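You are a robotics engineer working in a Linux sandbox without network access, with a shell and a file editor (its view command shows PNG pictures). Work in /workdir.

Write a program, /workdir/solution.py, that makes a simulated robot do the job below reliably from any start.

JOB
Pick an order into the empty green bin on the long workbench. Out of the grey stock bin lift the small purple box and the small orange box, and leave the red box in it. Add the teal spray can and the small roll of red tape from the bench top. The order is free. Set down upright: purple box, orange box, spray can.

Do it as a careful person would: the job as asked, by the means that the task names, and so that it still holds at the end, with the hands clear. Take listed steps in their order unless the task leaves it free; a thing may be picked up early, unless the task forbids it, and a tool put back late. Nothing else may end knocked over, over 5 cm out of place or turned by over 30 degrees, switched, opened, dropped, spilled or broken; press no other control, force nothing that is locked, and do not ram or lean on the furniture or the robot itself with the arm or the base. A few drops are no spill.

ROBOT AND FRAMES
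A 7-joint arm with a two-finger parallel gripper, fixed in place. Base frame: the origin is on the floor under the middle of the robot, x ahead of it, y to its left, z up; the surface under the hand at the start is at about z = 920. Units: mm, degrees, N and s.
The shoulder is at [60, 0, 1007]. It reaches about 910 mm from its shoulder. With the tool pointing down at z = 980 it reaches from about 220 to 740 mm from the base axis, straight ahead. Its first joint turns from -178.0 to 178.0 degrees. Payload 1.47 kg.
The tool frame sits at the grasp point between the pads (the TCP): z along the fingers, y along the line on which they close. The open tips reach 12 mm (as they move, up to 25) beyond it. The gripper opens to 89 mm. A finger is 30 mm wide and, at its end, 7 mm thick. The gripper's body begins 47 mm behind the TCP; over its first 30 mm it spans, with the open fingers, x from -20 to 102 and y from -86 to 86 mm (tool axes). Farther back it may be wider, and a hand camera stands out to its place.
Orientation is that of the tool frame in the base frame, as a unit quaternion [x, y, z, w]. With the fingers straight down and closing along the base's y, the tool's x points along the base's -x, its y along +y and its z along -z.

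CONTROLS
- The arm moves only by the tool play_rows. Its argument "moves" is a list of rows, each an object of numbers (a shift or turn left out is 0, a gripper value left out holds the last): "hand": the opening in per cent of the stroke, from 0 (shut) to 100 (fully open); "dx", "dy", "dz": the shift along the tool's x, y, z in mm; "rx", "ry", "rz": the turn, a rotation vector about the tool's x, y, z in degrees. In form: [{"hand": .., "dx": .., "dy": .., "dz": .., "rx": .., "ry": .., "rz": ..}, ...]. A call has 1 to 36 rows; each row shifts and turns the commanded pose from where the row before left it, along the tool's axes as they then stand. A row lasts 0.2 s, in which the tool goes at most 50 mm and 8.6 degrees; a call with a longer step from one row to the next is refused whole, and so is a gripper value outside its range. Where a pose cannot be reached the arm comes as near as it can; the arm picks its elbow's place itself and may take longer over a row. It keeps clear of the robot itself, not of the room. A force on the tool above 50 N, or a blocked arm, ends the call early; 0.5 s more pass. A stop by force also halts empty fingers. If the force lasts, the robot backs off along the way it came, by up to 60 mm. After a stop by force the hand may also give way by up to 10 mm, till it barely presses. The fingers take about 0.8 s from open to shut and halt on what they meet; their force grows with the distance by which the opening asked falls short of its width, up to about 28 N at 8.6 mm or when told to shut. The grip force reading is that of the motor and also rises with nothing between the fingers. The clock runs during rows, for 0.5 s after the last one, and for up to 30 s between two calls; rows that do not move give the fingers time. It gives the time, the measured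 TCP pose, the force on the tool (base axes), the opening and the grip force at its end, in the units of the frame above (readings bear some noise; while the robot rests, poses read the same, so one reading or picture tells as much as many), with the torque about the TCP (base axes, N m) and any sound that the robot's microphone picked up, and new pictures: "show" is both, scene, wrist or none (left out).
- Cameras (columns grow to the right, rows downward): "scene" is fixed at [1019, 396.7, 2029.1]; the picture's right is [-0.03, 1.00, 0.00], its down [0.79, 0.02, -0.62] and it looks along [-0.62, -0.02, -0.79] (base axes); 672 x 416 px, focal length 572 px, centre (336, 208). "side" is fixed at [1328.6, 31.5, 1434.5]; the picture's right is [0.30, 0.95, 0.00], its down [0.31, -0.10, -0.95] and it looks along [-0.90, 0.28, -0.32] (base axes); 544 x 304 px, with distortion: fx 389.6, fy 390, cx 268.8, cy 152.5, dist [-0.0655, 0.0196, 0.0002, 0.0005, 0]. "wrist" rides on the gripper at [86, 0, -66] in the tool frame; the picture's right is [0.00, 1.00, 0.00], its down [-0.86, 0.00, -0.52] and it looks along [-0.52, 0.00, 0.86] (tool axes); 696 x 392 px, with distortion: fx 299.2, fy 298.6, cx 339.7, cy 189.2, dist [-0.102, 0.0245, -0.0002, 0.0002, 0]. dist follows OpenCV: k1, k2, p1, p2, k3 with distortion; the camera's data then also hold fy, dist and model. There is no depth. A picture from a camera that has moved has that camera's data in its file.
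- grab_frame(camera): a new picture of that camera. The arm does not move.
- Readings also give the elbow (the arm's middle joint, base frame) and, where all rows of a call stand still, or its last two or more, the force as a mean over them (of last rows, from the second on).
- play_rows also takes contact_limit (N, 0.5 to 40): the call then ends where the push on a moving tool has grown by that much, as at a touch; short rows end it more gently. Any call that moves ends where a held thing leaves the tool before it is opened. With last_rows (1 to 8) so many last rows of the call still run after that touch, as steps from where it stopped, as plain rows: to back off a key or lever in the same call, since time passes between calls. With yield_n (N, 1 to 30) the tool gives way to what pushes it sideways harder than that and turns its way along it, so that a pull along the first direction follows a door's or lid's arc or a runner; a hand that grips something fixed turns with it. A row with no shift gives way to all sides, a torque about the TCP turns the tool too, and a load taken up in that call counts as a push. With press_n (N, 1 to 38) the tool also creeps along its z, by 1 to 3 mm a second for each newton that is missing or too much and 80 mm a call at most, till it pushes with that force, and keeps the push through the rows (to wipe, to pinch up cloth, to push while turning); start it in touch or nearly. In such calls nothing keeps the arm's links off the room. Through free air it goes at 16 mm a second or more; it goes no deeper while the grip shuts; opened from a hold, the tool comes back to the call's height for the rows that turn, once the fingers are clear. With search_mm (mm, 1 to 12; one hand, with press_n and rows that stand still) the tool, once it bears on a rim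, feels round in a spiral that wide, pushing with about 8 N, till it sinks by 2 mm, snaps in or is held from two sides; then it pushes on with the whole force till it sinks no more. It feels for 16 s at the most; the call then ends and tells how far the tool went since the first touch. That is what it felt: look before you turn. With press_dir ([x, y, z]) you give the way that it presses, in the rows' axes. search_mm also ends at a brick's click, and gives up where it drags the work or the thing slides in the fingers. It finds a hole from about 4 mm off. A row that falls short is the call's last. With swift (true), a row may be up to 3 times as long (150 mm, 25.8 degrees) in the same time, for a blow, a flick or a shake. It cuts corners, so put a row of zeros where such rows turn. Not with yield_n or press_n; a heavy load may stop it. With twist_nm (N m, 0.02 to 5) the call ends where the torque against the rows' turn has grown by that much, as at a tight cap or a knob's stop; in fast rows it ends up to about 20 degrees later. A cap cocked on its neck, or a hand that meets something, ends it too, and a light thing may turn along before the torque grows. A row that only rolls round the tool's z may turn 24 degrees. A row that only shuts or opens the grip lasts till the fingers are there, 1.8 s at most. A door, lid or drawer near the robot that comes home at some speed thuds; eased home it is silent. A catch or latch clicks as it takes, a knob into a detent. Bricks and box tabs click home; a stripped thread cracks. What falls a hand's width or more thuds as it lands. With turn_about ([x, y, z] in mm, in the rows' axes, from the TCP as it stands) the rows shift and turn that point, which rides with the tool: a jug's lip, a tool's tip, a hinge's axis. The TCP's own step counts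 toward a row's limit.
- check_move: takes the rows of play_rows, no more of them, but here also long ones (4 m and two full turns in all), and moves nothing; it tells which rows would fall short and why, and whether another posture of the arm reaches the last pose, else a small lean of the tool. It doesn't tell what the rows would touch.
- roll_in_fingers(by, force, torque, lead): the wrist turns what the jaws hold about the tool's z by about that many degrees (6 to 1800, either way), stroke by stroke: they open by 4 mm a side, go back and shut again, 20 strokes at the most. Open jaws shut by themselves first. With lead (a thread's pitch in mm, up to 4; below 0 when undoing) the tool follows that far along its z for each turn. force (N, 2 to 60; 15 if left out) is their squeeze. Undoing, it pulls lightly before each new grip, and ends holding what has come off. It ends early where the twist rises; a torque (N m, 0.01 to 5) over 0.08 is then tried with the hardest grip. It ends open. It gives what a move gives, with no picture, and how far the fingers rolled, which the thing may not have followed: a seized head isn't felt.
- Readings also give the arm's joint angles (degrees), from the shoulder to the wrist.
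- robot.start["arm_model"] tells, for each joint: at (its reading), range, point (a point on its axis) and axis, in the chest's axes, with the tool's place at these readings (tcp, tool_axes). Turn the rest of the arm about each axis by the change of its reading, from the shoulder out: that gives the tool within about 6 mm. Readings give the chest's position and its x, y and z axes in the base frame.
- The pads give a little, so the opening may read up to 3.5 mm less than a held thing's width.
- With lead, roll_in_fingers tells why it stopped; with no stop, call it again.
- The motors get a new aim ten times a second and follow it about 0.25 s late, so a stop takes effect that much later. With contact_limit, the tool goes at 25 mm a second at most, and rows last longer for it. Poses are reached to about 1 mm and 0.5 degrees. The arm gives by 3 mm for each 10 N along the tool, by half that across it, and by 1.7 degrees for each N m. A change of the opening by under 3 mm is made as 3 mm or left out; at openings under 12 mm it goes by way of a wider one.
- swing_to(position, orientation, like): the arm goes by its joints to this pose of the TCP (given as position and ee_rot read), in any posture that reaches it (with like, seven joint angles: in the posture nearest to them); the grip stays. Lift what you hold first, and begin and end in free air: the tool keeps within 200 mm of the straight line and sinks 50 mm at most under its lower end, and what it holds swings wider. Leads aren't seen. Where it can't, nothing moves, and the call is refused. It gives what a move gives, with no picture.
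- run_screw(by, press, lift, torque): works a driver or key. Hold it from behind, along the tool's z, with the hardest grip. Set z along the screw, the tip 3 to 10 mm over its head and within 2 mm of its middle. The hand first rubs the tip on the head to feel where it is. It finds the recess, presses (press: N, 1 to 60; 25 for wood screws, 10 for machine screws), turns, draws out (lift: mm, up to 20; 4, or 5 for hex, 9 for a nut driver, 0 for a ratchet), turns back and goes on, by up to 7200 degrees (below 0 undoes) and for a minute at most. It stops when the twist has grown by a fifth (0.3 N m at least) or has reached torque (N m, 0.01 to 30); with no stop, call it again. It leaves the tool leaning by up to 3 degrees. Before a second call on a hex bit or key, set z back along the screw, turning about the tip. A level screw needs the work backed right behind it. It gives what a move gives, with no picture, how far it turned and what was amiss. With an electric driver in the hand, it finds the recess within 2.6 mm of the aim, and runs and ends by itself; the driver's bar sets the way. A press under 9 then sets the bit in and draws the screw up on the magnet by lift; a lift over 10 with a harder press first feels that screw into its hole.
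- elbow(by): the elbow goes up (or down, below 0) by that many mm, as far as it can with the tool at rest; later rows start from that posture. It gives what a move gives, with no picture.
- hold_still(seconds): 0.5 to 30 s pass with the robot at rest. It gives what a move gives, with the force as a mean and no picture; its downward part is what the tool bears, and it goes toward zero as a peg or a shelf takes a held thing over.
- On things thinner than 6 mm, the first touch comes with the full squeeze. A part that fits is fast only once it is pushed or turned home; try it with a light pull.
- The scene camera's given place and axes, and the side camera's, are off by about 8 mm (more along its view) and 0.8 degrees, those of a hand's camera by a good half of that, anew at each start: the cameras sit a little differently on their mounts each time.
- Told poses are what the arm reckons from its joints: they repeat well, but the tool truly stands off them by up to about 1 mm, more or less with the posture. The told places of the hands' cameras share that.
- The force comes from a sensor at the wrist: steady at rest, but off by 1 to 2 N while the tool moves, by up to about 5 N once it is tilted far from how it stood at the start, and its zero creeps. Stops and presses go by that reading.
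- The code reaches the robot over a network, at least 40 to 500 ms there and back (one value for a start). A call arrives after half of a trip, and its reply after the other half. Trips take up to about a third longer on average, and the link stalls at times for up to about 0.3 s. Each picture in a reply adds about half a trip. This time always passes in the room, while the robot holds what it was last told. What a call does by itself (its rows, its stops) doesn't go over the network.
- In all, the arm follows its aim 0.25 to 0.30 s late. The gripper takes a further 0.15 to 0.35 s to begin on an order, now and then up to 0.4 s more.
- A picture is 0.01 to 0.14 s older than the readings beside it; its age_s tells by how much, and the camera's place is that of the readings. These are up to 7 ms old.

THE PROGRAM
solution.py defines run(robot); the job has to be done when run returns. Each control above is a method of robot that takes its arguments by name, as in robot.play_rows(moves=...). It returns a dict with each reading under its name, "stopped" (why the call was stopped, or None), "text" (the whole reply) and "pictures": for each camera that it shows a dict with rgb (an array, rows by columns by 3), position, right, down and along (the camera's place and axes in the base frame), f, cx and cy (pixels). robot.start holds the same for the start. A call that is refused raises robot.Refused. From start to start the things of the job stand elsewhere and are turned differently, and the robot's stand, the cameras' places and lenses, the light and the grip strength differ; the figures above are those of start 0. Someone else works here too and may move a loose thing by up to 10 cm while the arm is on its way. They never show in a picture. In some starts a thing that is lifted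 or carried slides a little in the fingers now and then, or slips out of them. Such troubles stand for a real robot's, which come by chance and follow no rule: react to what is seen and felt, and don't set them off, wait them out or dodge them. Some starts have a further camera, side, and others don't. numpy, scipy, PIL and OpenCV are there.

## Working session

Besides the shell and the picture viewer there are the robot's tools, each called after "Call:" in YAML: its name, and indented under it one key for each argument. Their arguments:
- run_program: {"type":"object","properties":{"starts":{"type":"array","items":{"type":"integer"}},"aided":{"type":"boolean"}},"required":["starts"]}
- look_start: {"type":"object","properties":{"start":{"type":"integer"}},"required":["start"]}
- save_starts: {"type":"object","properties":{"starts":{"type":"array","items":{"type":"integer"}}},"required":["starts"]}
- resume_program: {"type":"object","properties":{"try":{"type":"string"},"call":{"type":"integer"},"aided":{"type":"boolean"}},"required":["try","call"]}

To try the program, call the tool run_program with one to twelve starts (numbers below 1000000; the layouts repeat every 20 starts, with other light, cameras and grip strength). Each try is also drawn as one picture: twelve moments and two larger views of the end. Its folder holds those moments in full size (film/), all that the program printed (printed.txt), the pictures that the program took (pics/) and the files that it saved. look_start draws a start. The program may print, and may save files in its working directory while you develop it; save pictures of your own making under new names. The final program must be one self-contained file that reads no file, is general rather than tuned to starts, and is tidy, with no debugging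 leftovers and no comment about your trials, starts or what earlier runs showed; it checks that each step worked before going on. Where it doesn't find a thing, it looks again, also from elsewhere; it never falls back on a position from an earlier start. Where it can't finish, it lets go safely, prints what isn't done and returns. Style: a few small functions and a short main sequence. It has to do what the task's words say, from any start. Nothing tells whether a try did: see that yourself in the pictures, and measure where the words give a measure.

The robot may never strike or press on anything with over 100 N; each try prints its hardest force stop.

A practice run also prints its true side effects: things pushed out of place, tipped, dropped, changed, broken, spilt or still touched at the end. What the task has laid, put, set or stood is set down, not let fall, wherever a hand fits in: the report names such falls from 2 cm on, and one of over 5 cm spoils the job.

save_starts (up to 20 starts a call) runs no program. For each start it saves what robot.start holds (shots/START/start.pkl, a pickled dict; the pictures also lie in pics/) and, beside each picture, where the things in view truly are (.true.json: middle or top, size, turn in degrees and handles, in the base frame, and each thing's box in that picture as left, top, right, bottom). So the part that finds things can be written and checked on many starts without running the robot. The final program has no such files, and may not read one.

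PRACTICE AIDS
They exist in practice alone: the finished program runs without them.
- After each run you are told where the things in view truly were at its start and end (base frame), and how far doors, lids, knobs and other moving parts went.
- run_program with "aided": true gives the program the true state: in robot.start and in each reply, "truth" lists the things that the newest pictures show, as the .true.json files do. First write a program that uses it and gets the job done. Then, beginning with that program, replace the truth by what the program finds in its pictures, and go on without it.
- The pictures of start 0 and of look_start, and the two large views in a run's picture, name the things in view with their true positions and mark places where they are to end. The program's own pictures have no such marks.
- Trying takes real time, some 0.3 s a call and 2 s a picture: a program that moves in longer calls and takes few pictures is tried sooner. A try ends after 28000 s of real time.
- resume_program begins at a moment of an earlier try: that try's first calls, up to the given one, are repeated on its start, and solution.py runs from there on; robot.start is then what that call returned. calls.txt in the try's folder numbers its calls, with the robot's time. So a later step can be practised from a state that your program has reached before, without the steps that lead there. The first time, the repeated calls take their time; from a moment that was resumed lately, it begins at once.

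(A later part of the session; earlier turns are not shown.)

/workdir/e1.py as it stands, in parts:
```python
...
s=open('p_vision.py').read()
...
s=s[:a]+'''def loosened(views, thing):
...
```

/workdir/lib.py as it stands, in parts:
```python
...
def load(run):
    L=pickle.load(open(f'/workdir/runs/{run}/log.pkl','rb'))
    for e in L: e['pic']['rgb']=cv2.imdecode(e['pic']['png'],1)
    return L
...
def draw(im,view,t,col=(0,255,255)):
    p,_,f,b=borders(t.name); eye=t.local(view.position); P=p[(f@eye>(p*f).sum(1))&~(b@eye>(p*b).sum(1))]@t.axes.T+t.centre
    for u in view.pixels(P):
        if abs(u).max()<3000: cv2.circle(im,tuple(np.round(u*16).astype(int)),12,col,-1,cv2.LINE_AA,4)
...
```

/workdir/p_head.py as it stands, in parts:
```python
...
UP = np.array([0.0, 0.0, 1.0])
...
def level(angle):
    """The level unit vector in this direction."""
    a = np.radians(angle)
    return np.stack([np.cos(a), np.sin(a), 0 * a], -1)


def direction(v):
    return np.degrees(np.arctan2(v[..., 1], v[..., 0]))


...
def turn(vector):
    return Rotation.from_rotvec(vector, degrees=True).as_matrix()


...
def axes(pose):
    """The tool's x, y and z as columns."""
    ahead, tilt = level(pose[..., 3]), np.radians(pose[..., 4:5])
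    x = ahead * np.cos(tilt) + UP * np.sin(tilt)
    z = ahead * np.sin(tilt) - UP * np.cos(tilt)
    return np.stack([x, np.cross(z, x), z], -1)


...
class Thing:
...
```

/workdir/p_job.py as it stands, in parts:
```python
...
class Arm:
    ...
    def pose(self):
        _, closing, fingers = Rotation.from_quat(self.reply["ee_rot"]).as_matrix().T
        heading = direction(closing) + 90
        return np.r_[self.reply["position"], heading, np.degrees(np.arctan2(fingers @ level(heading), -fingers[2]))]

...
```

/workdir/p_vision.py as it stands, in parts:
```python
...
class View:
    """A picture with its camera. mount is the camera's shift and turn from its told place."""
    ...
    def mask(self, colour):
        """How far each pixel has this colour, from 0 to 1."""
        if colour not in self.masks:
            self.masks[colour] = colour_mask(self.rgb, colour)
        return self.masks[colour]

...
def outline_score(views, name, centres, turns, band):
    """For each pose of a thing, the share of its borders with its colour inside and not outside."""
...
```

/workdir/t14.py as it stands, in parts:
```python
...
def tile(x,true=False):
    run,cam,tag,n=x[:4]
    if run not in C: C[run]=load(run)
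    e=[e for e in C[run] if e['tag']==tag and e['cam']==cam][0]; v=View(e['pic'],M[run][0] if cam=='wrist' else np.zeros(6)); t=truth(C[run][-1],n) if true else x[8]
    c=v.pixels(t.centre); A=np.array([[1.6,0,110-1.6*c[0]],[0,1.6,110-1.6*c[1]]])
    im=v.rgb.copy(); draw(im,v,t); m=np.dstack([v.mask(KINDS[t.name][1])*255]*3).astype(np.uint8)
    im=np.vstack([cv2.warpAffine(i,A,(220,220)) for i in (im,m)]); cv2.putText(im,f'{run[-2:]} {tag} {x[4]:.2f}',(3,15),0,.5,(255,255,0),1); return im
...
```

Call:
run_program:
  starts: [201,203,207]
  aided: true

```text
start 201: the program ran to its end; ended at 468 s after 296 calls; force stops 1, the hardest at 56 N; side effects: none; picture: runs/030_start201/film.png
truly, at the start (base frame, mm): rivets box middle [170.0, 495.0, 965.0], turned -135.0 degrees; green parts bin top [428.0, 355.0, 923.0], turned -136.0 degrees; wall anchors box middle [71.0, 594.0, 965.0], turned -135.0 degrees; starting fluid spray can middle [590.0, 424.0, 1020.0], turned 26.0 degrees; electrical tape roll middle [49.0, 431.0, 929.0], turned -32.0 degrees; parts bin middle [148.0, 573.0, 980.0], turned -135.0 degrees; roofing nails box middle [184.0, 608.0, 965.0], turned -135.0 degrees
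truly, at the end (base frame, mm): rivets box middle [356.0, 380.0, 965.0], turned -136.0 degrees; green parts bin top [429.0, 355.0, 923.0], turned -136.0 degrees; wall anchors box middle [453.0, 279.0, 965.0], turned -136.0 degrees; starting fluid spray can middle [466.0, 388.0, 1023.0], turned -1.0 degrees; electrical tape roll middle [415.0, 339.0, 932.0], turned -171.0 degrees; parts bin middle [429.0, 355.0, 980.0], turned -136.0 degrees; duct tape roll middle [423.0, 706.0, 1211.0], turned -45.0 degrees; friction tape roll middle [455.0, 738.0, 1211.0], turned -45.0 degrees; marking spray can middle [746.0, 434.0, 1020.0], turned 39.0 degrees
truly, parts that move: first caster wheel turns from 0 (shut) to 360 (open) degrees: -0 at the start, -0 to -0 on the way, -0 at the end
spray can: it could not be set down

start 203: the program ran to its end; ended at 320 s after 214 calls; force stops 0; side effects: none; picture: runs/030_start203/film.png
truly, at the start (base frame, mm): rivets box middle [134.0, 601.0, 965.0], turned -135.0 degrees; green parts bin top [389.0, 361.0, 923.0], turned -135.0 degrees; wall anchors box middle [35.0, 700.0, 965.0], turned -135.0 degrees; starting fluid spray can middle [431.0, 533.0, 1020.0], turned -129.0 degrees; electrical tape roll middle [150.0, 424.0, 929.0], turned 56.0 degrees; parts bin middle [389.0, 361.0, 980.0], turned -135.0 degrees; spirit level middle [726.0, 160.0, 946.0], turned -41.0 degrees; flat file middle [739.0, 264.0, 930.0], turned -45.0 degrees
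truly, at the end (base frame, mm): rivets box middle [314.0, 387.0, 965.0], turned -135.0 degrees; green parts bin top [389.0, 361.0, 923.0], turned -135.0 degrees; wall anchors box middle [412.0, 287.0, 965.0], turned -136.0 degrees; starting fluid spray can middle [423.0, 395.0, 1023.0], turned -139.0 degrees; electrical tape roll middle [370.0, 344.0, 932.0], turned 53.0 degrees; parts bin middle [389.0, 361.0, 980.0], turned -135.0 degrees

start 207: the program ran to its end; ended at 352 s after 241 calls; force stops 0; side effects: none; picture: runs/030_start207/film.png
truly, at the start (base frame, mm): rivets box middle [134.0, 601.0, 965.0], turned -135.0 degrees; green parts bin top [406.0, 262.0, 923.0], turned 44.0 degrees; wall anchors box middle [35.0, 700.0, 965.0], turned -135.0 degrees; starting fluid spray can middle [574.0, 472.0, 1020.0], turned 54.0 degrees; electrical tape roll middle [312.0, 530.0, 929.0], turned 36.0 degrees; parts bin middle [113.0, 679.0, 980.0], turned -135.0 degrees; roofing nails box middle [148.0, 714.0, 965.0], turned -135.0 degrees; parts bin middle [406.0, 262.0, 980.0], turned 44.0 degrees
truly, at the end (base frame, mm): rivets box middle [332.0, 288.0, 965.0], turned -137.0 degrees; green parts bin top [406.0, 262.0, 923.0], turned 44.0 degrees; wall anchors box middle [455.0, 194.0, 965.0], turned 135.0 degrees; starting fluid spray can middle [439.0, 294.0, 1023.0], turned 59.0 degrees; electrical tape roll middle [389.0, 246.0, 932.0], turned 15.0 degrees; parts bin middle [406.0, 262.0, 980.0], turned 44.0 degrees
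spray can: it slid in the fingers
```

```bash
cd /workdir; cp sol_029.py solution.py; grep -n "" runs/030_start201/out.txt | sed -n '/choose_grasp.*spray/,$p' | cut -c1-260
```

```text
72:   choose_grasp #155 t247 cpu0 spray can [ 590.   422.2 1085.    56.5   15. ] r678 roll18 cost 6.2 depth 35
73:      track can s0.85 up[0.0, 0.0, 1.0] err [ 0.4 -0.4  0. ]
74:      track can s0.61 up[0.0, 0.0, 1.0] err [1.6 0.4 0. ]
75:   check_load #167 t267 cpu0 drop 0.0 [-16.8   0.3  61.8] can s0.61 up[-0.0, 0.0, 1.0] err [ 1.6 -0.3 -0.2]
76:   pick #167 t267 cpu0 w 65.9 F [0.2, -0.3, -3.5] joints [28.2, 36.5, 17.5, 48.0, -6.4, 82.1, -15.2]
77:   carry from z1109 at z1259 to z1247 rows [8, 5, 1]
78:   check_load #172 t273 cpu0 drop 4.0 [-17.8   0.3  65.6] can s0.61 up[-0.0, 0.0, 1.0] err [-6.3 -0.2  2.8] tilt 8
79:      track green s0.53 up[0.0, 0.0, 1.0] err [ 2.3 -1.1  0. ] dyaw -0.3
80:      track purple box None
81:      track orange box None
82:      track tape None
83:   check_load #176 t279 cpu0 drop 24.0 [-24.2   0.3  88.8] can s0.61 up[-0.0, -0.01, 1.0] err [-14.    0.3  26.2] tilt 10
84:   set_down #177 t281 cpu0 False [ 464.8  387.4 1091.    43.7   15.1] r560 roll-0 dz 160.4 uv [48.1  0.3]
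85:   check_load #178 t281 cpu0 drop 0.0 [-24.2   0.3  88.8] can s0.61 up[-0.0, 0.0, 1.0] err [-13.   -0.2  25.1] tilt 9
86:      track green s0.53 up[0.0, 0.0, 1.0] err [ 2.5 -1.5  0. ] dyaw -0.3
87:      track purple box None
88:      track orange box None
89:      track tape None
90:   check_load #182 t288 cpu0 drop 0.0 [-24.2   0.3  88.8] can s0.61 up[-0.0, -0.01, 1.0] err [-13.1   0.4  26.7] tilt 10
91:   set_down #183 t290 cpu0 False [ 465.2  387.1 1115.    43.7   15.1] r560 roll0 dz 159.7 uv [48.2  0.3]
92:   check_load #184 t290 cpu0 drop 2.0 [-24.7   0.3  90.7] can s0.61 up[-0.0, 0.01, 1.0] err [-13.4   0.   28.8] tilt 9
93:      track green s0.53 up[0.0, 0.0, 1.0] err [ 2.6 -1.2  0. ] dyaw -0.0
94:      track purple s0.34 up[-0.0, -0.0, 1.0] err [ 0.9 -3.4  0.5] dyaw 0.2
95:      track orange box None
96:      track tape None
97:   check_load #188 t298 cpu0 drop 2.0 [-25.3   0.3  92.6] can s0.61 up[-0.0, -0.0, 1.0] err [-14.8  -0.   29.9] tilt 9
98:   set_down #189 t300 cpu0 False [ 465.   387.4 1117.    59.    15.1] r560 roll15 dz 159.8 uv [48.2  0.3]
99:   check_load #190 t300 cpu0 drop 0.0 [-25.3   0.3  92.6] can s0.61 up[-0.0, -0.0, 1.0] err [-14.4   0.4  29.5] tilt 9
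100:      track green s0.51 up[0.0, 0.0, 1.0] err [ 2.5 -1.6  0. ] dyaw 0.1
101:      track purple s0.35 up[-0.0, -0.0, 1.0] err [ 0.1 -2.8  0.5] dyaw 0.0
102:      track orange box None
103:      track tape None
104:   check_load #194 t307 cpu0 drop 4.0 [-26.3   0.3  96.5] can s0.61 up[-0.0, 0.0, 1.0] err [-16.2   0.6  34.2] tilt 9
105:   set_down #195 t310 cpu0 False [ 464.9  387.2 1119.    59.1   15.1] r560 roll15 dz 160.1 uv [48.2  0.3]
106:   check_load #196 t310 cpu0 drop 0.0 [-26.3   0.3  96.5] can s0.61 up[-0.0, 0.01, 1.0] err [-15.7  -0.2  33. ] tilt 9
107:      track green s0.51 up[0.0, 0.0, 1.0] err [ 2.6 -1.6  0. ] dyaw 0.1
108:      track purple s0.42 up[-0.0, -0.0, 1.0] err [ 2.3 -1.1  0.5] dyaw -0.6
109:      track orange box None
110:      track tape None
111:   carry from z1279 at z1279 to z1283 rows [1, 6, 1]
112:   check_load #201 t315 cpu0 drop 2.0 [-26.8   0.3  98.4] can s0.61 up[-0.0, 0.0, 1.0] err [-15.9   0.9  35.6] tilt 9
113:      track green s0.59 up[0.0, 0.0, 1.0] err [ 2.3 -1.4  0. ] dyaw 0.1
114:      track purple box None
115:      track orange s0.43 up[-0.0, -0.0, 1.0] err [ 1.3 -0.3  0.5] dyaw -1.7
116:      track tape None
117:   carry from z1282 at z1282 to z1285 rows [1, 6, 1]
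118:   check_load #205 t320 cpu0 drop 0.0 [-26.8   0.3  98.4] can s0.61 up[-0.0, 0.0, 1.0] err [-15.9   0.1  35.2] tilt 9
119:      track green s0.53 up[0.0, 0.0, 1.0] err [ 2.6 -1.5  0. ] dyaw 0.0
120:      track purple s0.50 up[-0.0, -0.0, 1.0] err [ 2.4 -1.   0.5] dyaw -1.0
121:      track orange box None
122:      track tape None
123:   carry from z1285 at z1275 to z1125 rows [1, 3, 8]
124:   TEXT call 209 t 325.5 stopped in row 9: the force on the tool passed its limit at 56 N (the readings are from after the stop); the commanded pose is now the measured one [567.9, 405.6, 1193.7] F [1.4, 0.0, 8.0] w 65.5
125:   !! moved can (array([ 562.,  401., 1134.]), 21.0, 4) -> [651. 458. 953.] -47.0 90 t 329.3 tcp [565.7, 405.5, 1199.1]
126:   let_go #211 t329 cpu0 [ 565.7  405.5 1199.1   56.3   17.6]
127:spray can: it could not be set down
128:      recognise can s0.61 up[-1.0, 0.0, 0.0] err [ 1.9  1.3 -0. ] tilt 90
129:   scan #224 t342 cpu8 spray can [ 568.3  409.4 1020. ] True
130:   choose_grasp #225 t342 cpu1 spray can [652.9 459.3 951.   43.4  20. ] r750 roll6 cost 14.7 depth 35
131:      track can s0.57 up[1.0, -0.0, 0.0] err [ 0.9 -0.9  0. ] tilt 90
132:      track can s0.58 up[1.0, -0.0, 0.0] err [ 0.9 -0.8  0. ] tilt 90
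133:   check_load #237 t373 cpu0 drop 0.0 [-0.1  0.1 -3.1] can s0.58 up[1.0, -0.0, 0.01] err [ 1.3  0.2 -0.9] tilt 90
134:   pick #237 t373 cpu1 w 63.6 F [0.9, -0.5, -3.3] joints [22.7, 46.7, 26.7, 58.0, -20.3, 58.9, 2.2]
135:   carry from z975 at z1175 to z1110 rows [11, 15, 4]
136:   check_load #242 t382 cpu0 drop 0.0 [-0.1  0.1 -3.1] can s0.58 up[1.0, -0.0, -0.0] err [ 1.5  0.6 -1.6] tilt 91
137:   set_down #247 t396 cpu0 True [531.2  20.1 950.1   0.   19.8] r472 roll-2 dz 0.8 uv [-159.3 -309.7]
138:      track can s0.70 up[1.0, 0.0, -0.0] err [ 1.  -1.6  1. ] tilt 90
139:   choose_grasp #254 t403 cpu0 spray can [592.   18.  951.   -0.3  -5. ] r532 roll-2 cost 4.8 depth 35
140:      track can s0.62 up[1.0, -0.0, 0.0] err [ 1.8 -1.8  1. ] tilt 90
141:      track can s0.39 up[1.0, -0.0, 0.0] err [ 3.3 -1.6  1. ] tilt 90
142:   check_load #266 t425 cpu0 drop 0.0 [-59.8   0.6   2.9] can s0.39 up[1.0, 0.0, 0.01] err [ 3.1  0.4 -1.5] tilt 90
143:   pick #266 t425 cpu1 w 63.6 F [0.6, -0.3, -3.3] joints [-11.0, 16.3, 14.7, 94.4, -3.7, 74.5, 4.9]
144:   carry from z976 at z1251 to z1243 rows [14, 16, 1]
145:   check_load #271 t436 cpu0 drop 2.0 [-61.8   0.6   3.1] can s0.39 up[-0.0, -0.0, 1.0] err [ 1.7  0.2 -1. ]
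146:   set_down #276 t450 cpu0 True [ 466.5  389.  1084.8   44.    84.8] r563 roll0 dz 1.4 uv [50.5  0.6]
147:      track green s0.69 up[0.0, 0.0, 1.0] err [ 1.7 -0.5  0. ] dyaw -0.0
148:      track can s0.73 up[0.0, 0.0, 1.0] err [ 0.2 -1.3  0. ]
149:      track purple s0.79 up[-0.0, -0.0, 1.0] err [2.  0.3 0.5] dyaw -0.2
150:      track orange s0.67 up[-0.0, -0.0, 1.0] err [ 1.6 -0.3  0.5] dyaw -0.5
151:      track tape s0.87 up[-0.0, -0.0, 1.0] err [ 1.7 -0.5  0.5]
152:      track green s0.77 up[0.0, 0.0, 1.0] err [ 1.1 -0.4  0. ] dyaw 0.3
153:      track can s0.54 up[0.0, -0.0, 1.0] err [-0.9 -2.   0. ]
154:      track purple s0.78 up[-0.0, -0.0, 1.0] err [ 1.6 -0.   0.5] dyaw -0.6
155:      track orange s0.63 up[-0.0, -0.0, 1.0] err [ 0.8 -1.   0.5] dyaw 0.1
156:      track tape s0.86 up[0.0, -0.0, 1.0] err [ 1.2 -0.8  0.5]
157:      track green s0.79 up[0.0, 0.0, 1.0] err [1.8 0.2 0. ] dyaw 0.1
158:      track can s0.59 up[0.0, -0.0, 1.0] err [-1.1 -1.3  0. ]
159:      track purple s0.78 up[-0.0, -0.0, 1.0] err [ 1.6 -0.4  0.5] dyaw -0.1
160:      track orange s0.71 up[-0.0, -0.0, 1.0] err [1.  0.8 0.5] dyaw -1.3
161:      track tape s0.85 up[0.0, 0.0, 1.0] err [ 1.2 -0.7  0.5]
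162:      track green s0.80 up[0.0, 0.0, 1.0] err [1.1 0.2 0. ] dyaw -0.1
163:      track can s0.60 up[-0.0, 0.0, 1.0] err [-0.3 -1.7  0. ]
164:      track purple s0.44 up[-0.0, -0.0, 1.0] err [ 2.  -0.4  0.5] dyaw -0.0
165:      track orange s0.78 up[-0.0, -0.0, 1.0] err [ 0.8 -0.9  0.5] dyaw 0.2
166:      track tape s0.84 up[0.0, 0.0, 1.0] err [ 1.7 -1.1  0.5]
167:      track green s0.69 up[0.0, 0.0, 1.0] err [0.9 0.  0. ] dyaw -0.9
168:      track can s0.71 up[-0.0, 0.0, 1.0] err [ 0.1 -1.1  0. ]
169:      track purple s0.78 up[-0.0, -0.0, 1.0] err [1.8 0.1 0.5] dyaw -0.2
170:      track orange s0.69 up[-0.0, -0.0, 1.0] err [1.2 0.1 0.5] dyaw -0.7
171:      track tape s0.87 up[0.0, 0.0, 1.0] err [ 1.4 -0.5  0.5]
172:cpu 52
```

```bash
cd /workdir; cat lib.py; cat show.py; grep -n "" runs/030_start207/out.txt | sed -n '/choose_grasp.*spray/,$p' | cut -c1-230 | grep -v "track" | head -30; grep -n "" runs/030_start203/out.txt | sed -n '/choose_grasp.*spray/,$p' | cut -c1-230 | grep -v "track" | head
```

```text
import pickle,time,sys,glob
for f in ('p_head.py','p_vision.py','p_reach.py','p_plan.py','p_job.py'): exec(open('/workdir/'+f).read())
np.set_printoptions(precision=1,suppress=True,linewidth=170)
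N={'purple':'purple box','orange':'orange box','red':'red box','can':'spray can','tape':'tape','green':'green bin','grey':'grey bin'}
def load(run):
    L=pickle.load(open(f'/workdir/runs/{run}/log.pkl','rb'))
    for e in L: e['pic']['rgb']=cv2.imdecode(e['pic']['png'],1)
    return L
def truth(e,n):
    c,yaw,tilt=e['true'][n]; return Thing(N[n],np.array(c,float)+(0.5 if n in('purple','orange','red','tape') else 0)*UP,turn(UP*yaw))
def draw(im,view,t,col=(0,255,255)):
    p,_,f,b=borders(t.name); eye=t.local(view.position); P=p[(f@eye>(p*f).sum(1))&~(b@eye>(p*b).sum(1))]@t.axes.T+t.centre
    for u in view.pixels(P):
        if abs(u).max()<3000: cv2.circle(im,tuple(np.round(u*16).astype(int)),12,col,-1,cv2.LINE_AA,4)
def bench_at(run,n):
    B=min(pickle.load(open(f'/workdir/runs/{run}/bench.pkl','rb')),key=lambda b:abs(b['n']-n)); b=Bench()
    b.things={k:Thing(**v) for k,v in B['things'].items()}; b.top=B['top'].astype(float); b.clutter=B['clutter'].astype(float); b.field=clutter_field(b.clutter); return b
import sys,pickle,cv2,numpy as np
run=sys.argv[1]; ns=[int(x) for x in sys.argv[2].split(',')]; cols=int(sys.argv[3]) if len(sys.argv)>3 else 3; sc=float(sys.argv[4]) if len(sys.argv)>4 else .7
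L=pickle.load(open(f'runs/{run}/log.pkl','rb')); ims=[]
for n in ns:
    e=min([e for e in L if e['cam']=='wrist'],key=lambda e:abs(e['n']-n)); im=cv2.imdecode(e['pic']['png'],1)[:,:,::-1].copy()
    cv2.putText(im,f"{e['n']} {e['tag']}",(5,24),0,.8,(0,255,255),2); ims.append(cv2.resize(im,None,fx=sc,fy=sc,interpolation=cv2.INTER_AREA))
while len(ims)%cols: ims.append(ims[0]*0)
cv2.imwrite('v/s.png',np.vstack([np.hstack(ims[i:i+cols]) for i in range(0,len(ims),cols)]))
71:   choose_grasp #172 t258 cpu0 spray can [ 570.6  472.8 1085.    42.8   15. ] r696 roll0 cost 5.9 depth 35
74:   check_load #183 t276 cpu0 drop 20.0 [-21.9  -0.2  83.1] can s0.80 up[-0.01, 0.0, 1.0] err [-1.4 -1.1  0.6]
75:   let_go #185 t280 cpu0 [ 571.7  471.9 1105.9   42.8   14.9]
76:spray can: it slid in the fingers
77:      recognise can s0.79 up[0.0, 0.0, 1.0] err [-2.6  1.1  0. ]
78:   scan #198 t292 cpu5 spray can [ 571.7  472.3 1020. ] True
79:   choose_grasp #199 t292 cpu0 spray can [ 570.4  472.1 1085.    42.8   15. ] r695 roll0 cost 5.8 depth 35
82:   check_load #211 t316 cpu0 drop 2.0 [-17.5  -0.1  65.1] can s0.79 up[-0.0, -0.0, 1.0] err [-0.1 -1.1  2.1] tilt 1
83:   pick #211 t316 cpu0 w 63.6 F [0.2, 0.5, -2.7] joints [40.3, 42.4, 6.6, 37.0, -5.2, 85.8, 1.8]
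84:   carry from z1109 at z1259 to z1250 rows [8, 5, 1]
85:   check_load #216 t322 cpu0 drop 2.0 [-18.1  -0.1  67. ] can s0.79 up[-0.0, 0.0, 1.0] err [-0.7 -0.8  3.8]
90:   set_down #221 t336 cpu0 True [ 439.5  294.9 1092.4   43.8   14.9] r481 roll6 dz 2.6 uv [48.2 -0.1]
116:cpu 49
75:   choose_grasp #172 t263 cpu1 spray can [ 428.1  534.5 1088.    55.4   20. ] r649 roll0 cost 6.7 depth 32
78:   check_load #184 t283 cpu0 drop 0.0 [-23.4  -0.2  63.5] can s0.54 up[0.0, 0.0, 1.0] err [ 0.8 -0.8 -0.6] tilt 1
79:   pick #184 t283 cpu0 w 65.6 F [0.2, 0.3, -3.2] joints [31.9, 21.5, 31.1, 75.0, -13.3, 66.3, 7.1]
80:   carry from z1112 at z1262 to z1251 rows [8, 5, 1]
81:   check_load #189 t289 cpu0 drop 0.0 [-23.4  -0.2  63.5] can s0.54 up[0.0, 0.0, 1.0] err [ 0.5 -0.1  0.3] tilt 1
86:   set_down #194 t303 cpu0 True [ 422.   396.3 1090.7   45.3   20.3] r537 roll-2 dz 0.5 uv [47.9 -0.2]
112:cpu 41
```

```bash
cd /workdir; cat > t41.py <<'E'
import json,glob,sys,numpy as np
for f in sorted(glob.glob(f'runs/{sys.argv[1]}/pics/*_wrist.json'))[int(sys.argv[2]):]:
    d=json.load(open(f)); 
    R=np.array([d['right'],d['down'],d['along']]).T
    y=R[:,0]; z=-0.52*R[:,1]+0.86*R[:,2]; x=np.cross(y,z)
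    tcp=np.array(d['position'])-86*x+66*z
    print(f.split('/')[-1][:3],tcp.round(),round(np.degrees(np.arccos(-z[2]/np.linalg.norm(z)))),end=' | ')
E
python t41.py 029_start203 48; echo; python t41.py 029_start207 85
```

```text
224 [ 429.  536. 1152.] 15 | 228 [ 430.  537. 1110.] 15 | 234 [ 424.  398. 1248.] 15 | 238 [ 424.  399. 1203.] 15 | 240 [ 424.  399. 1250.] 15 | 244 [ 424.  398. 1203.] 15 | 247 [ 425.  399. 1252.] 15 | 252 [ 424.  398. 1283.] 15 | 256 [ 421.  395. 1202.] 15 | 258 [ 421.  396. 1289.] 15 | 263 [ 420.  395. 1203.] 15 | 265 [ 421.  395. 1290.] 15 | 269 [ 415.  400. 1202.] 15 | 271 [ 416.  401. 1289.] 15 | 283 [ 290.  337. 1283.] 57 | 285 [ 318.  318. 1283.] 56 | 287 [ 261.  357. 1282.] 57 | 289 [ 272.  312. 1268.] 56 | 291 [ 307.  365. 1298.] 57 | 298 [ 457.  641. 1073.] 25 | 300 [ 470.  658. 1018.] 25 | 304 [472. 660. 981.] 25 | 310 [ 546.   91. 1116.] 24 | 321 [ 490.   75. 1290.] 31 | 329 [ 582.  106. 1072.] 5 | 331 [ 583.  108. 1017.] 5 | 336 [585. 107. 977.] 5 | 341 [ 415.  400. 1243.] 85 | 352 [ 388.  370. 1290.] 31 | 355 [ 333.  311. 1289.] 31 | 358 [ 279.  346. 1289.] 31 | 361 [ 374.  262. 1289.] 31 | 364 [ 387.  373. 1288.] 31 | 367 [ 350.  327. 1288.] 31 | 
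368 [ 439.  294. 1300.] 15 | 374 [ 439.  293. 1125.] 16 | 376 [ 440.  293. 1299.] 15 | 382 [ 438.  294. 1134.] 15 | 384 [ 439.  295. 1307.] 15 | 389 [ 440.  294. 1136.] 16 | 391 [ 439.  294. 1310.] 16 | 403 [ 367.  284. 1283.] 62 | 405 [ 389.  259. 1284.] 62 | 407 [ 342.  309. 1283.] 62 | 409 [ 344.  263. 1265.] 62 | 411 [ 388.  305. 1302.] 62 | 418 [ 520.  427. 1206.] 15 | 420 [ 552.  456. 1150.] 15 | 425 [ 561.  464. 1110.] 15 | 429 [ 438.  293. 1261.] 15 | 434 [ 439.  293. 1090.] 15 | 436 [ 439.  293. 1263.] 15 | 442 [ 439.  293. 1113.] 15 | 444 [ 439.  294. 1287.] 15 | 449 [ 438.  293. 1115.] 15 | 451 [ 438.  293. 1289.] 15 | 457 [ 438.  293. 1121.] 15 | 459 [ 438.  293. 1296.] 15 | 464 [ 439.  292. 1121.] 15 | 466 [ 440.  293. 1296.] 15 | 469 [ 439.  293. 1296.] 15 | 481 [ 366.  284. 1284.] 62 | 483 [ 390.  258. 1283.] 62 | 485 [ 341.  309. 1283.] 62 | 487 [ 343.  263. 1266.] 62 | 489 [ 388.  305. 1302.] 62 | 496 [ 519.  427. 1205.] 15 | 498 [ 552.  454. 1151.] 15 | 503 [ 560.  464. 1110.] 15 | 510 [ 365.  283. 1284.] 62 | 512 [ 389.  258. 1284.] 62 | 514 [ 342.  309. 1283.] 62 | 516 [ 343.  263. 1266.] 62 | 518 [ 389.  304. 1302.] 62 | 525 [ 519.  426. 1204.] 15 | 527 [ 552.  455. 1151.] 15 | 532 [ 560.  463. 1110.] 15 | 537 [ 438.  293. 1251.] 15 | 546 [ 406.  271. 1289.] 31 | 549 [ 356.  222. 1289.] 31 | 552 [ 301.  258. 1289.] 31 | 555 [ 391.  168. 1288.] 31 | 558 [ 404.  268. 1288.] 31 | 561 [ 374.  236. 1289.] 31 | 
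```

```bash
cd /workdir; cat > show2.py <<'E'
import sys,cv2,numpy as np
run=sys.argv[1]; ns=sys.argv[2].split(','); cols=int(sys.argv[3]) if len(sys.argv)>3 else 3; sc=float(sys.argv[4]) if len(sys.argv)>4 else .7
ims=[]
for n in ns:
    im=cv2.imread(f'runs/{run}/pics/{int(n):03d}_wrist.png'); cv2.putText(im,n,(5,24),0,.8,(0,255,255),2); ims.append(cv2.resize(im,None,fx=sc,fy=sc,interpolation=cv2.INTER_AREA))
while len(ims)%cols: ims.append(ims[0]*0)
cv2.imwrite('v/s.png',np.vstack([np.hstack(ims[i:i+cols]) for i in range(0,len(ims),cols)]))
E
python t41.py 029_start207 78 | cut -c1-330; python show2.py 029_start207 362,368,374,376,382,391,425,429,434,436,442,464 3 .7 || ls runs/029_start207/pics | grep png | tr '\n' ' '
```

```text
340 [ 552.  454. 1151.] 15 | 344 [ 571.  473. 1111.] 15 | 349 [ 439.  295. 1252.] 15 | 355 [ 438.  294. 1090.] 15 | 357 [ 437.  295. 1263.] 15 | 361 [ 438.  295. 1293.] 16 | 366 [ 440.  294. 1126.] 16 | 368 [ 439.  294. 1300.] 15 | 374 [ 439.  293. 1125.] 16 | 376 [ 440.  293. 1299.] 15 | 382 [ 438.  294. 1134.] 15 | 384 [ 439. 
000_scene.png 000_side.png 000_wrist.png 001_wrist.png 007_wrist.png 013_wrist.png 017_wrist.png 018_scene.png 019_side.png 022_wrist.png 025_wrist.png 027_wrist.png 029_wrist.png 032_wrist.png 033_scene.png 034_side.png 039_wrist.png 041_wrist.png 043_wrist.png 045_wrist.png 048_wrist.png 049_scene.png 050_side.png 055_wrist.png 057_wrist.png 059_wrist.png 061_wrist.png 064_wrist.png 065_scene.png 066_side.png 071_wrist.png 073_wrist.png 075_wrist.png 077_wrist.png 080_wrist.png 085_wrist.png 094_wrist.png 096_wrist.png 101_wrist.png 112_wrist.png 114_wrist.png 116_wrist.png 118_wrist.png 121_wrist.png 129_wrist.png 131_wrist.png 136_wrist.png 146_wrist.png 149_wrist.png 151_wrist.png 153_wrist.png 155_wrist.png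 163_wrist.png 166_wrist.png 170_wrist.png 176_wrist.png 186_wrist.png 188_wrist.png 190_wrist.png 192_wrist.png 194_wrist.png 202_wrist.png 204_wrist.png 209_wrist.png 218_wrist.png 220_wrist.png 222_wrist.png 224_wrist.png 226_wrist.png 234_wrist.png 236_wrist.png 240_wrist.png 246_wrist.png 257_wrist.png 261_wrist.png 269_wrist.png 272_wrist.png 276_wrist.png 282_wrist.png 291_wrist.png 297_wrist.png 304_wrist.png 306_wrist.png 311_wrist.png 316_wrist.png 327_wrist.png 331_wrist.png 337_wrist.png 340_wrist.png 344_wrist.png 349_wrist.png 355_wrist.png 357_wrist.png 361_wrist.png 366_wrist.png 368_wrist.png 374_wrist.png 376_wrist.png 382_wrist.png 384_wrist.png 389_wrist.png 391_wrist.png 403_wrist.png 405_wrist.png 407_wrist.png 409_wrist.png 411_wrist.png 418_wrist.png 420_wrist.png 425_wrist.png 429_wrist.png 434_wrist.png 436_wrist.png 442_wrist.png 444_wrist.png 449_wrist.png 451_wrist.png 457_wrist.png 459_wrist.png 464_wrist.png 466_wrist.png 469_wrist.png 481_wrist.png 483_wrist.png 485_wrist.png 487_wrist.png 489_wrist.png 496_wrist.png 498_wrist.png 503_wrist.png 510_wrist.png 512_wrist.png 514_wrist.png 516_wrist.png 518_wrist.png 525_wrist.png 527_wrist.png 532_wrist.png 537_wrist.png 546_wrist.png 549_wrist.png 552_wrist.png 555_wrist.png 558_wrist.png 561_wrist.png [ WARN:0@0.012] global loadsave.cpp:275 findDecoder imread_('runs/029_start207/pics/362_wrist.png'): can't open/read file: check file path/integrity
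Traceback (most recent call last):
  File "/workdir/show2.py", line 5, in <module>
    im=cv2.imread(f'runs/{run}/pics/{int(n):03d}_wrist.png'); cv2.putText(im,n,(5,24),0,.8,(0,255,255),2); ims.append(cv2.resize(im,None,fx=sc,fy=sc,interpolation=cv2.INTER_AREA))
                                                                                                                      ~~~~~~~~~~^^^^^^^^^^^^^^^^^^^^^^^^^^^^^^^^^^^^^^^^^^^^^^^^^^
cv2.error: OpenCV(4.12.0) /io/opencv/modules/imgproc/src/resize.cpp:4208: error: (-215:Assertion failed) !ssize.empty() in function 'resize'
```

```bash
cd /workdir; python show2.py 029_start207 344,349,355,357,361,366,368,391,425,429,434,442 3 .7
```

```text
(no output)
```

View /workdir/v/s.png

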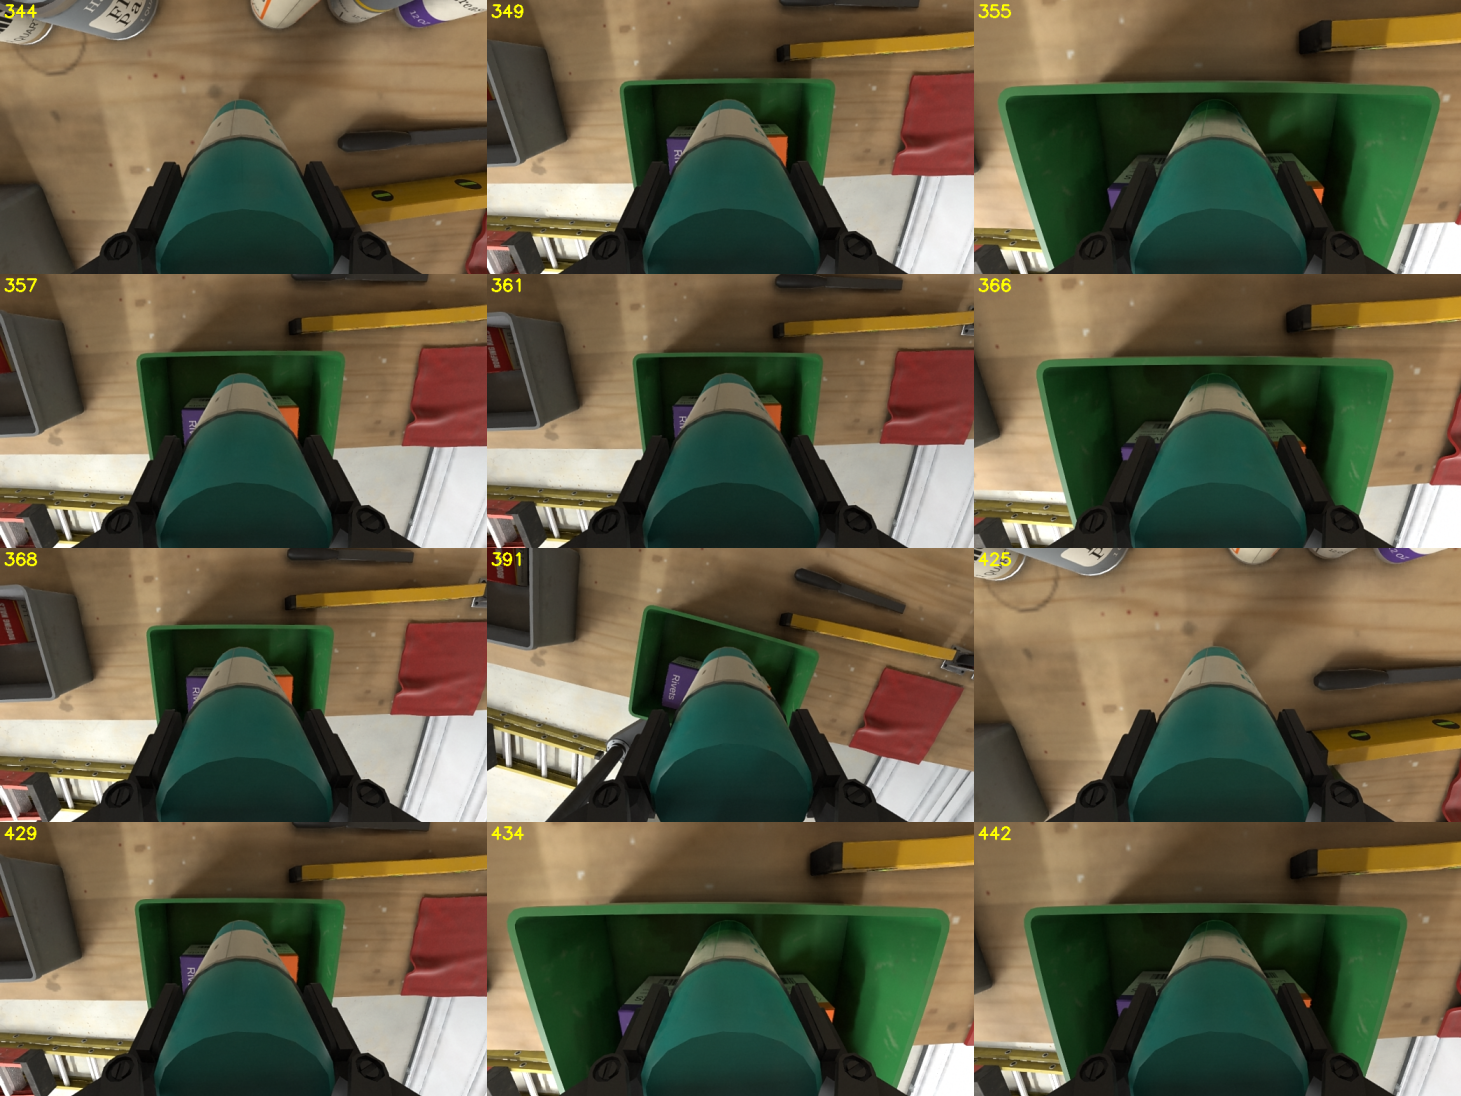

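```bash
cd /workdir; export OMP_NUM_THREADS=1; cat > t42.py <<'E'
from lib import *
import json
mount=load('030_start207')[-1]['mount']; print(mount)
def pic(run,n):
    d=json.load(open(f'runs/{run}/pics/{n:03d}_wrist.json')); d['rgb']=cv2.imread(f'runs/{run}/pics/{n:03d}_wrist.png')[:,:,::-1].copy(); d['position']=np.array(d['position']); return d
def tool(p):
    R=np.array([p['right'],p['down'],p['along']]).T; a=np.radians(31.1)
    y=R[:,0]; z=-np.sin(a)*R[:,1]+np.cos(a)*R[:,2]; x=np.cross(y,z); tcp=p['position']-86*x+66*z
    h=direction(y)+90; return np.r_[tcp,h,np.degrees(np.arctan2(z@level(h),-z[2]))]
for n in (344,349,355,368,391,429):
    p=pic('029_start207',n); v=View(p,mount); pose=tool(p)
    t=Thing('spray can',pose[:3]-65*UP,np.eye(3)); cl=axes(pose)[:,1]
    print(n,pose)
    for lean in (-8,-4,0,4,8):
        drop=np.arange(-12,33,4.); R=turn(cl*lean)
        c=pose[:3]+(t.centre-drop[:,None]*UP-pose[:3])@R.T
        print('  ',lean,(outline_score([v],t.name,c,np.tile(R,(len(c),1,1)),2)*100).round())
E
python t42.py
```

```text
[-2.6  1.9  6.4 -0.1 -0.3  0.2]
344 [ 571.5  473.3 1111.6   43.    15.3]
   -8 [ 9. 15. 23. 32. 33. 27. 21. 19. 15. 14. 12. 13.]
   -4 [11. 11. 15. 22. 29. 22. 16. 13. 11.  9. 12. 12.]
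   0 [ 6.  9. 10. 27. 30. 28. 15.  7.  8.  9.  7. 11.]
   4 [12.  8.  6. 18. 19.  6. -0.  5.  9.  8.  4. 12.]
   8 [ 1.  6. 11. 19. 22. 17.  6. 10. 10.  6.  7. 10.]
349 [ 438.9  295.4 1252.5   43.5   15.3]
   -8 [12. 10. 22. 24. 29. 30. 23. 18. 17. 14. 13. 11.]
   -4 [11. 10. 16. 22. 29. 25. 17. 14. 15. 12. 12. 12.]
   0 [ 5.  8. 11. 28. 35. 33. 16. 10. 10. 10.  9. 11.]
   4 [16. 10.  8. 20. 12. 10. -2.  6.  9.  9.  8. 13.]
   8 [ 5.  5.  9. 23. 24. 15.  8. 11.  9.  8. 10. 11.]
355 [ 438.4  294.1 1090.4   44.    15.1]
   -8 [10. 14. 23. 26. 31. 29. 22. 15. 11.  9.  6.  2.]
   -4 [ 7. 11. 16. 22. 30. 24. 13. 11.  8.  8.  5.  2.]
   0 [ 0.  3.  5. 28. 30. 26. 19.  8.  6.  9.  4.  4.]
   4 [-1.  1.  8. 22. 24. 22.  6.  5.  8.  7.  1.  6.]
   8 [ 1. -1.  4. 17. 20. 20.  7.  5.  6.  6.  3.  5.]
368 [ 439.1  294.6 1300.1   44.    14.9]
   -8 [14. 10. 22. 23. 28. 30. 27. 22. 19. 16. 15. 14.]
   -4 [ 7.  9. 17. 21. 29. 22. 18. 16. 14. 12. 14. 13.]
   0 [ 4.  8. 18. 30. 34. 37. 16.  7. 11.  9.  9. 11.]
   4 [11.  3.  8. 17. 13. 14.  4.  7. 10.  9.  9. 14.]
   8 [ 6.  5.  8. 20. 20. 15.  8.  9.  9.  8.  8. 10.]
391 [ 439.5  293.7 1310.3   59.1   15.5]
   -8 [ 9.  9. 10. 16. 25. 41. 39. 24. 18. 15. 13. 11.]
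   -4 [ 0. 10.  6. 12. 17. 27. 39. 19. 14. 14. 13. 11.]
   0 [-2.  3.  5. 11. 17. 32. 34. 17.  9. 11. 12. 10.]
   4 [24. 15. 11. -1.  9. 15. 15.  4.  4.  7. 12.  8.]
   8 [ 6.  7.  7. 12. 23. 29. 26.  8.  8.  9. 12. 10.]
429 [ 438.4  293.4 1261.3   44.2   14.9]
   -8 [10. 11. 23. 27. 29. 27. 21. 18. 16. 14. 12. 10.]
   -4 [ 5.  8. 16. 20. 28. 19. 14. 16. 13. 12. 11. 10.]
   0 [ 2.  6. 12. 28. 29. 25. 19.  7.  8. 12.  7.  7.]
   4 [20. 13. 11. 20. 14. 11.  2.  5.  8.  7.  6. 10.]
   8 [ 3.  5.  7. 19. 20. 16.  8.  8.  7.  7.  6.  9.]
```

```bash
cd /workdir; export OMP_NUM_THREADS=1; cat > t43.py <<'E'
exec(open('t42.py').read().split('for n in')[0])
ims=[]
for n in (349,355):
    p=pic('029_start207',n); v=View(p,mount); pose=tool(p)
    t=Thing('spray can',pose[:3]-65*UP,np.eye(3)); im=p['rgb'].copy(); m=np.dstack([(v.mask('teal')*255).astype('u1')]*3).copy()
    draw(im,v,t,(255,255,0)); draw(m,v,t,(255,0,0)); ims.append(np.hstack([im,m]))
cv2.imwrite('v/s.png',np.vstack(ims)[:,:,::-1])
E
python t43.py
```

```text
[-2.6  1.9  6.4 -0.1 -0.3  0.2]
```

View /workdir/v/s.png

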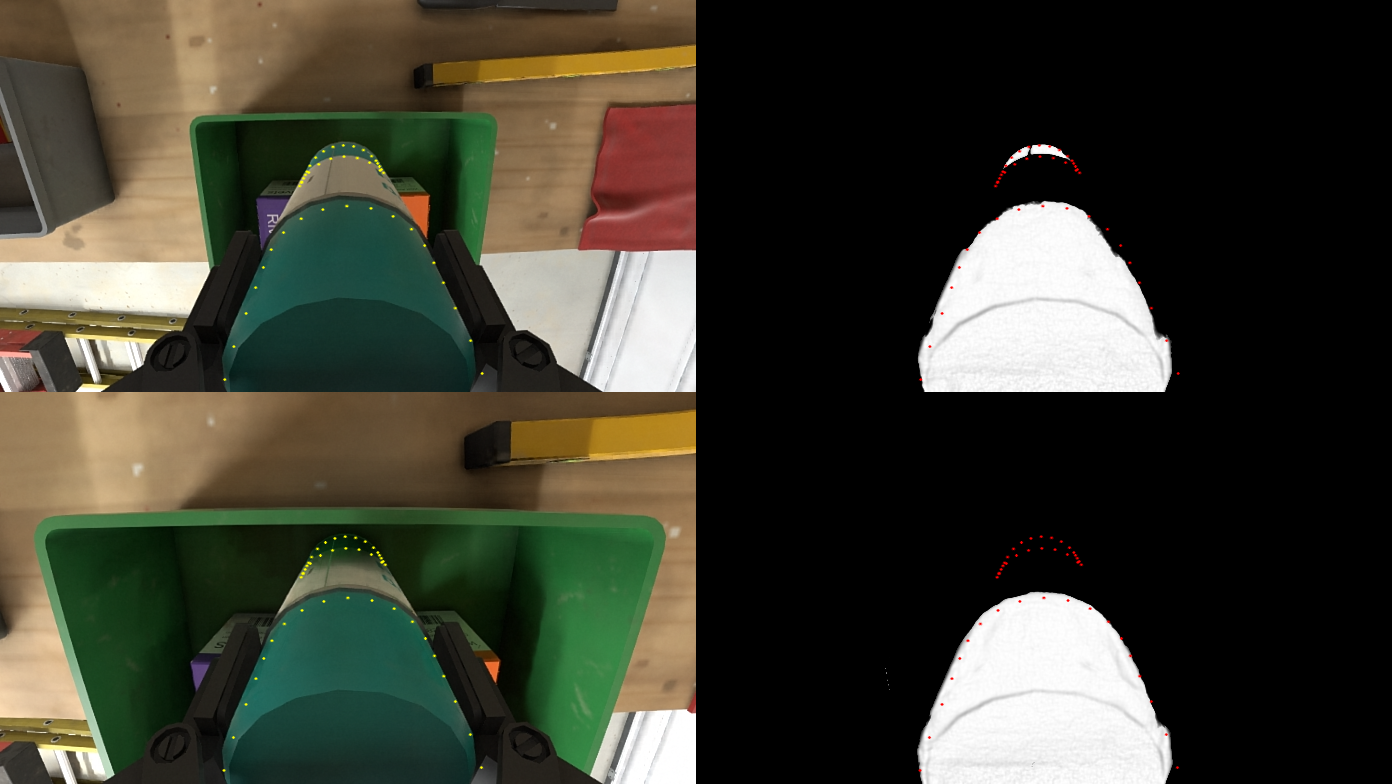

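```bash
cd /workdir; export OMP_NUM_THREADS=1; cat > t44.py <<'E'
from lib import *
import os
def posef(e):
    _,cl,f=e['R'].T; h=direction(cl)+90; return np.r_[e['p'],h,np.degrees(np.arctan2(f@level(h),-f[2]))]
H=[]
for d in sorted(glob.glob('runs/*/log.pkl')):
    run=d.split('/')[1]
    if int(run[:3])<15: continue
    L=load(run); cur=[]
    for i,e in enumerate(L):
        if e['cam']!='wrist': continue
        n=e['tag'].split('_')[-1]
        held=n in e['true'] and n in('tape','can','purple','orange') and 50<e['w']<69 and np.linalg.norm(e['true'][n][0]-e['p'])<110 and e['tag'].split('_')[0] in('deliver','approach','move')
        if held:
            if not cur: prev=L[i-1]
            cur.append(e)
        elif cur:
            if len(cur)>1: H.append((run,cur[0]['tag'].split('_')[-1],cur))
            cur=[]
for run,n,cur in H:
    for e in cur: e['pose']=posef(e); e['pic']=dict(e['pic']); del e['pic']['rgb']
pickle.dump(H,open('holds.pkl','wb'))
print(len(H),sum(len(h[2]) for h in H))
for run,n,cur in H:
    c=np.array([(e['true'][n][0]-e['p'])@e['R'] for e in cur]); m=np.linalg.norm(c-c[0],axis=1)
    if m.max()>5: print(run,n,m,[e['true'][n][2] for e in cur])
E
python t44.py
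```

```text
122 293
019_start23 can [0.  1.6 3.4 5.3] [0, 1, 2, 2]
019_start39 orange [0.  6.6] [0, 0]
019_start43 orange [0.  7.1] [0, 6]
021_start22 purple [0.  6.9] [1, 0]
021_start23 purple [ 0.   7.5 10.4] [0, 0, 1]
021_start43 orange [ 0.  12.5] [0, 3]
022_start20 purple [0.  6.2 6.4] [0, 0, 0]
022_start25 orange [ 0.  10.3] [0, 1]
022_start25 can [0.  5.5] [0, 0]
022_start27 orange [0.  5.6] [1, 1]
022_start29 orange [0.  5.4] [0, 1]
022_start31 orange [ 0.  10.7] [0, 4]
026_start22 orange [ 0.  11.9 12.  11.5 12.3 11.9 11.6 12.1 11.5 12.4 11.4 18.1] [1, 1, 0, 1, 1, 0, 1, 0, 0, 1, 1, 1]
026_start22 orange [ 0.   5.2  5.   4.9  4.4 10.8 10.4 10.   9.6 10.5 10.  10.3] [1, 1, 1, 1, 3, 2, 3, 2, 2, 1, 1, 1]
027_start47 orange [ 0.  11.3] [0, 4]
030_start201 can [0.  6.9 8.2 7.4 7.4 7.1 8.  7.7 8.4 8.  7.6 7.7] [0, 8, 10, 9, 10, 9, 9, 9, 9, 9, 9, 9]
030_start207 purple [0.  5.8] [0, 0]
```

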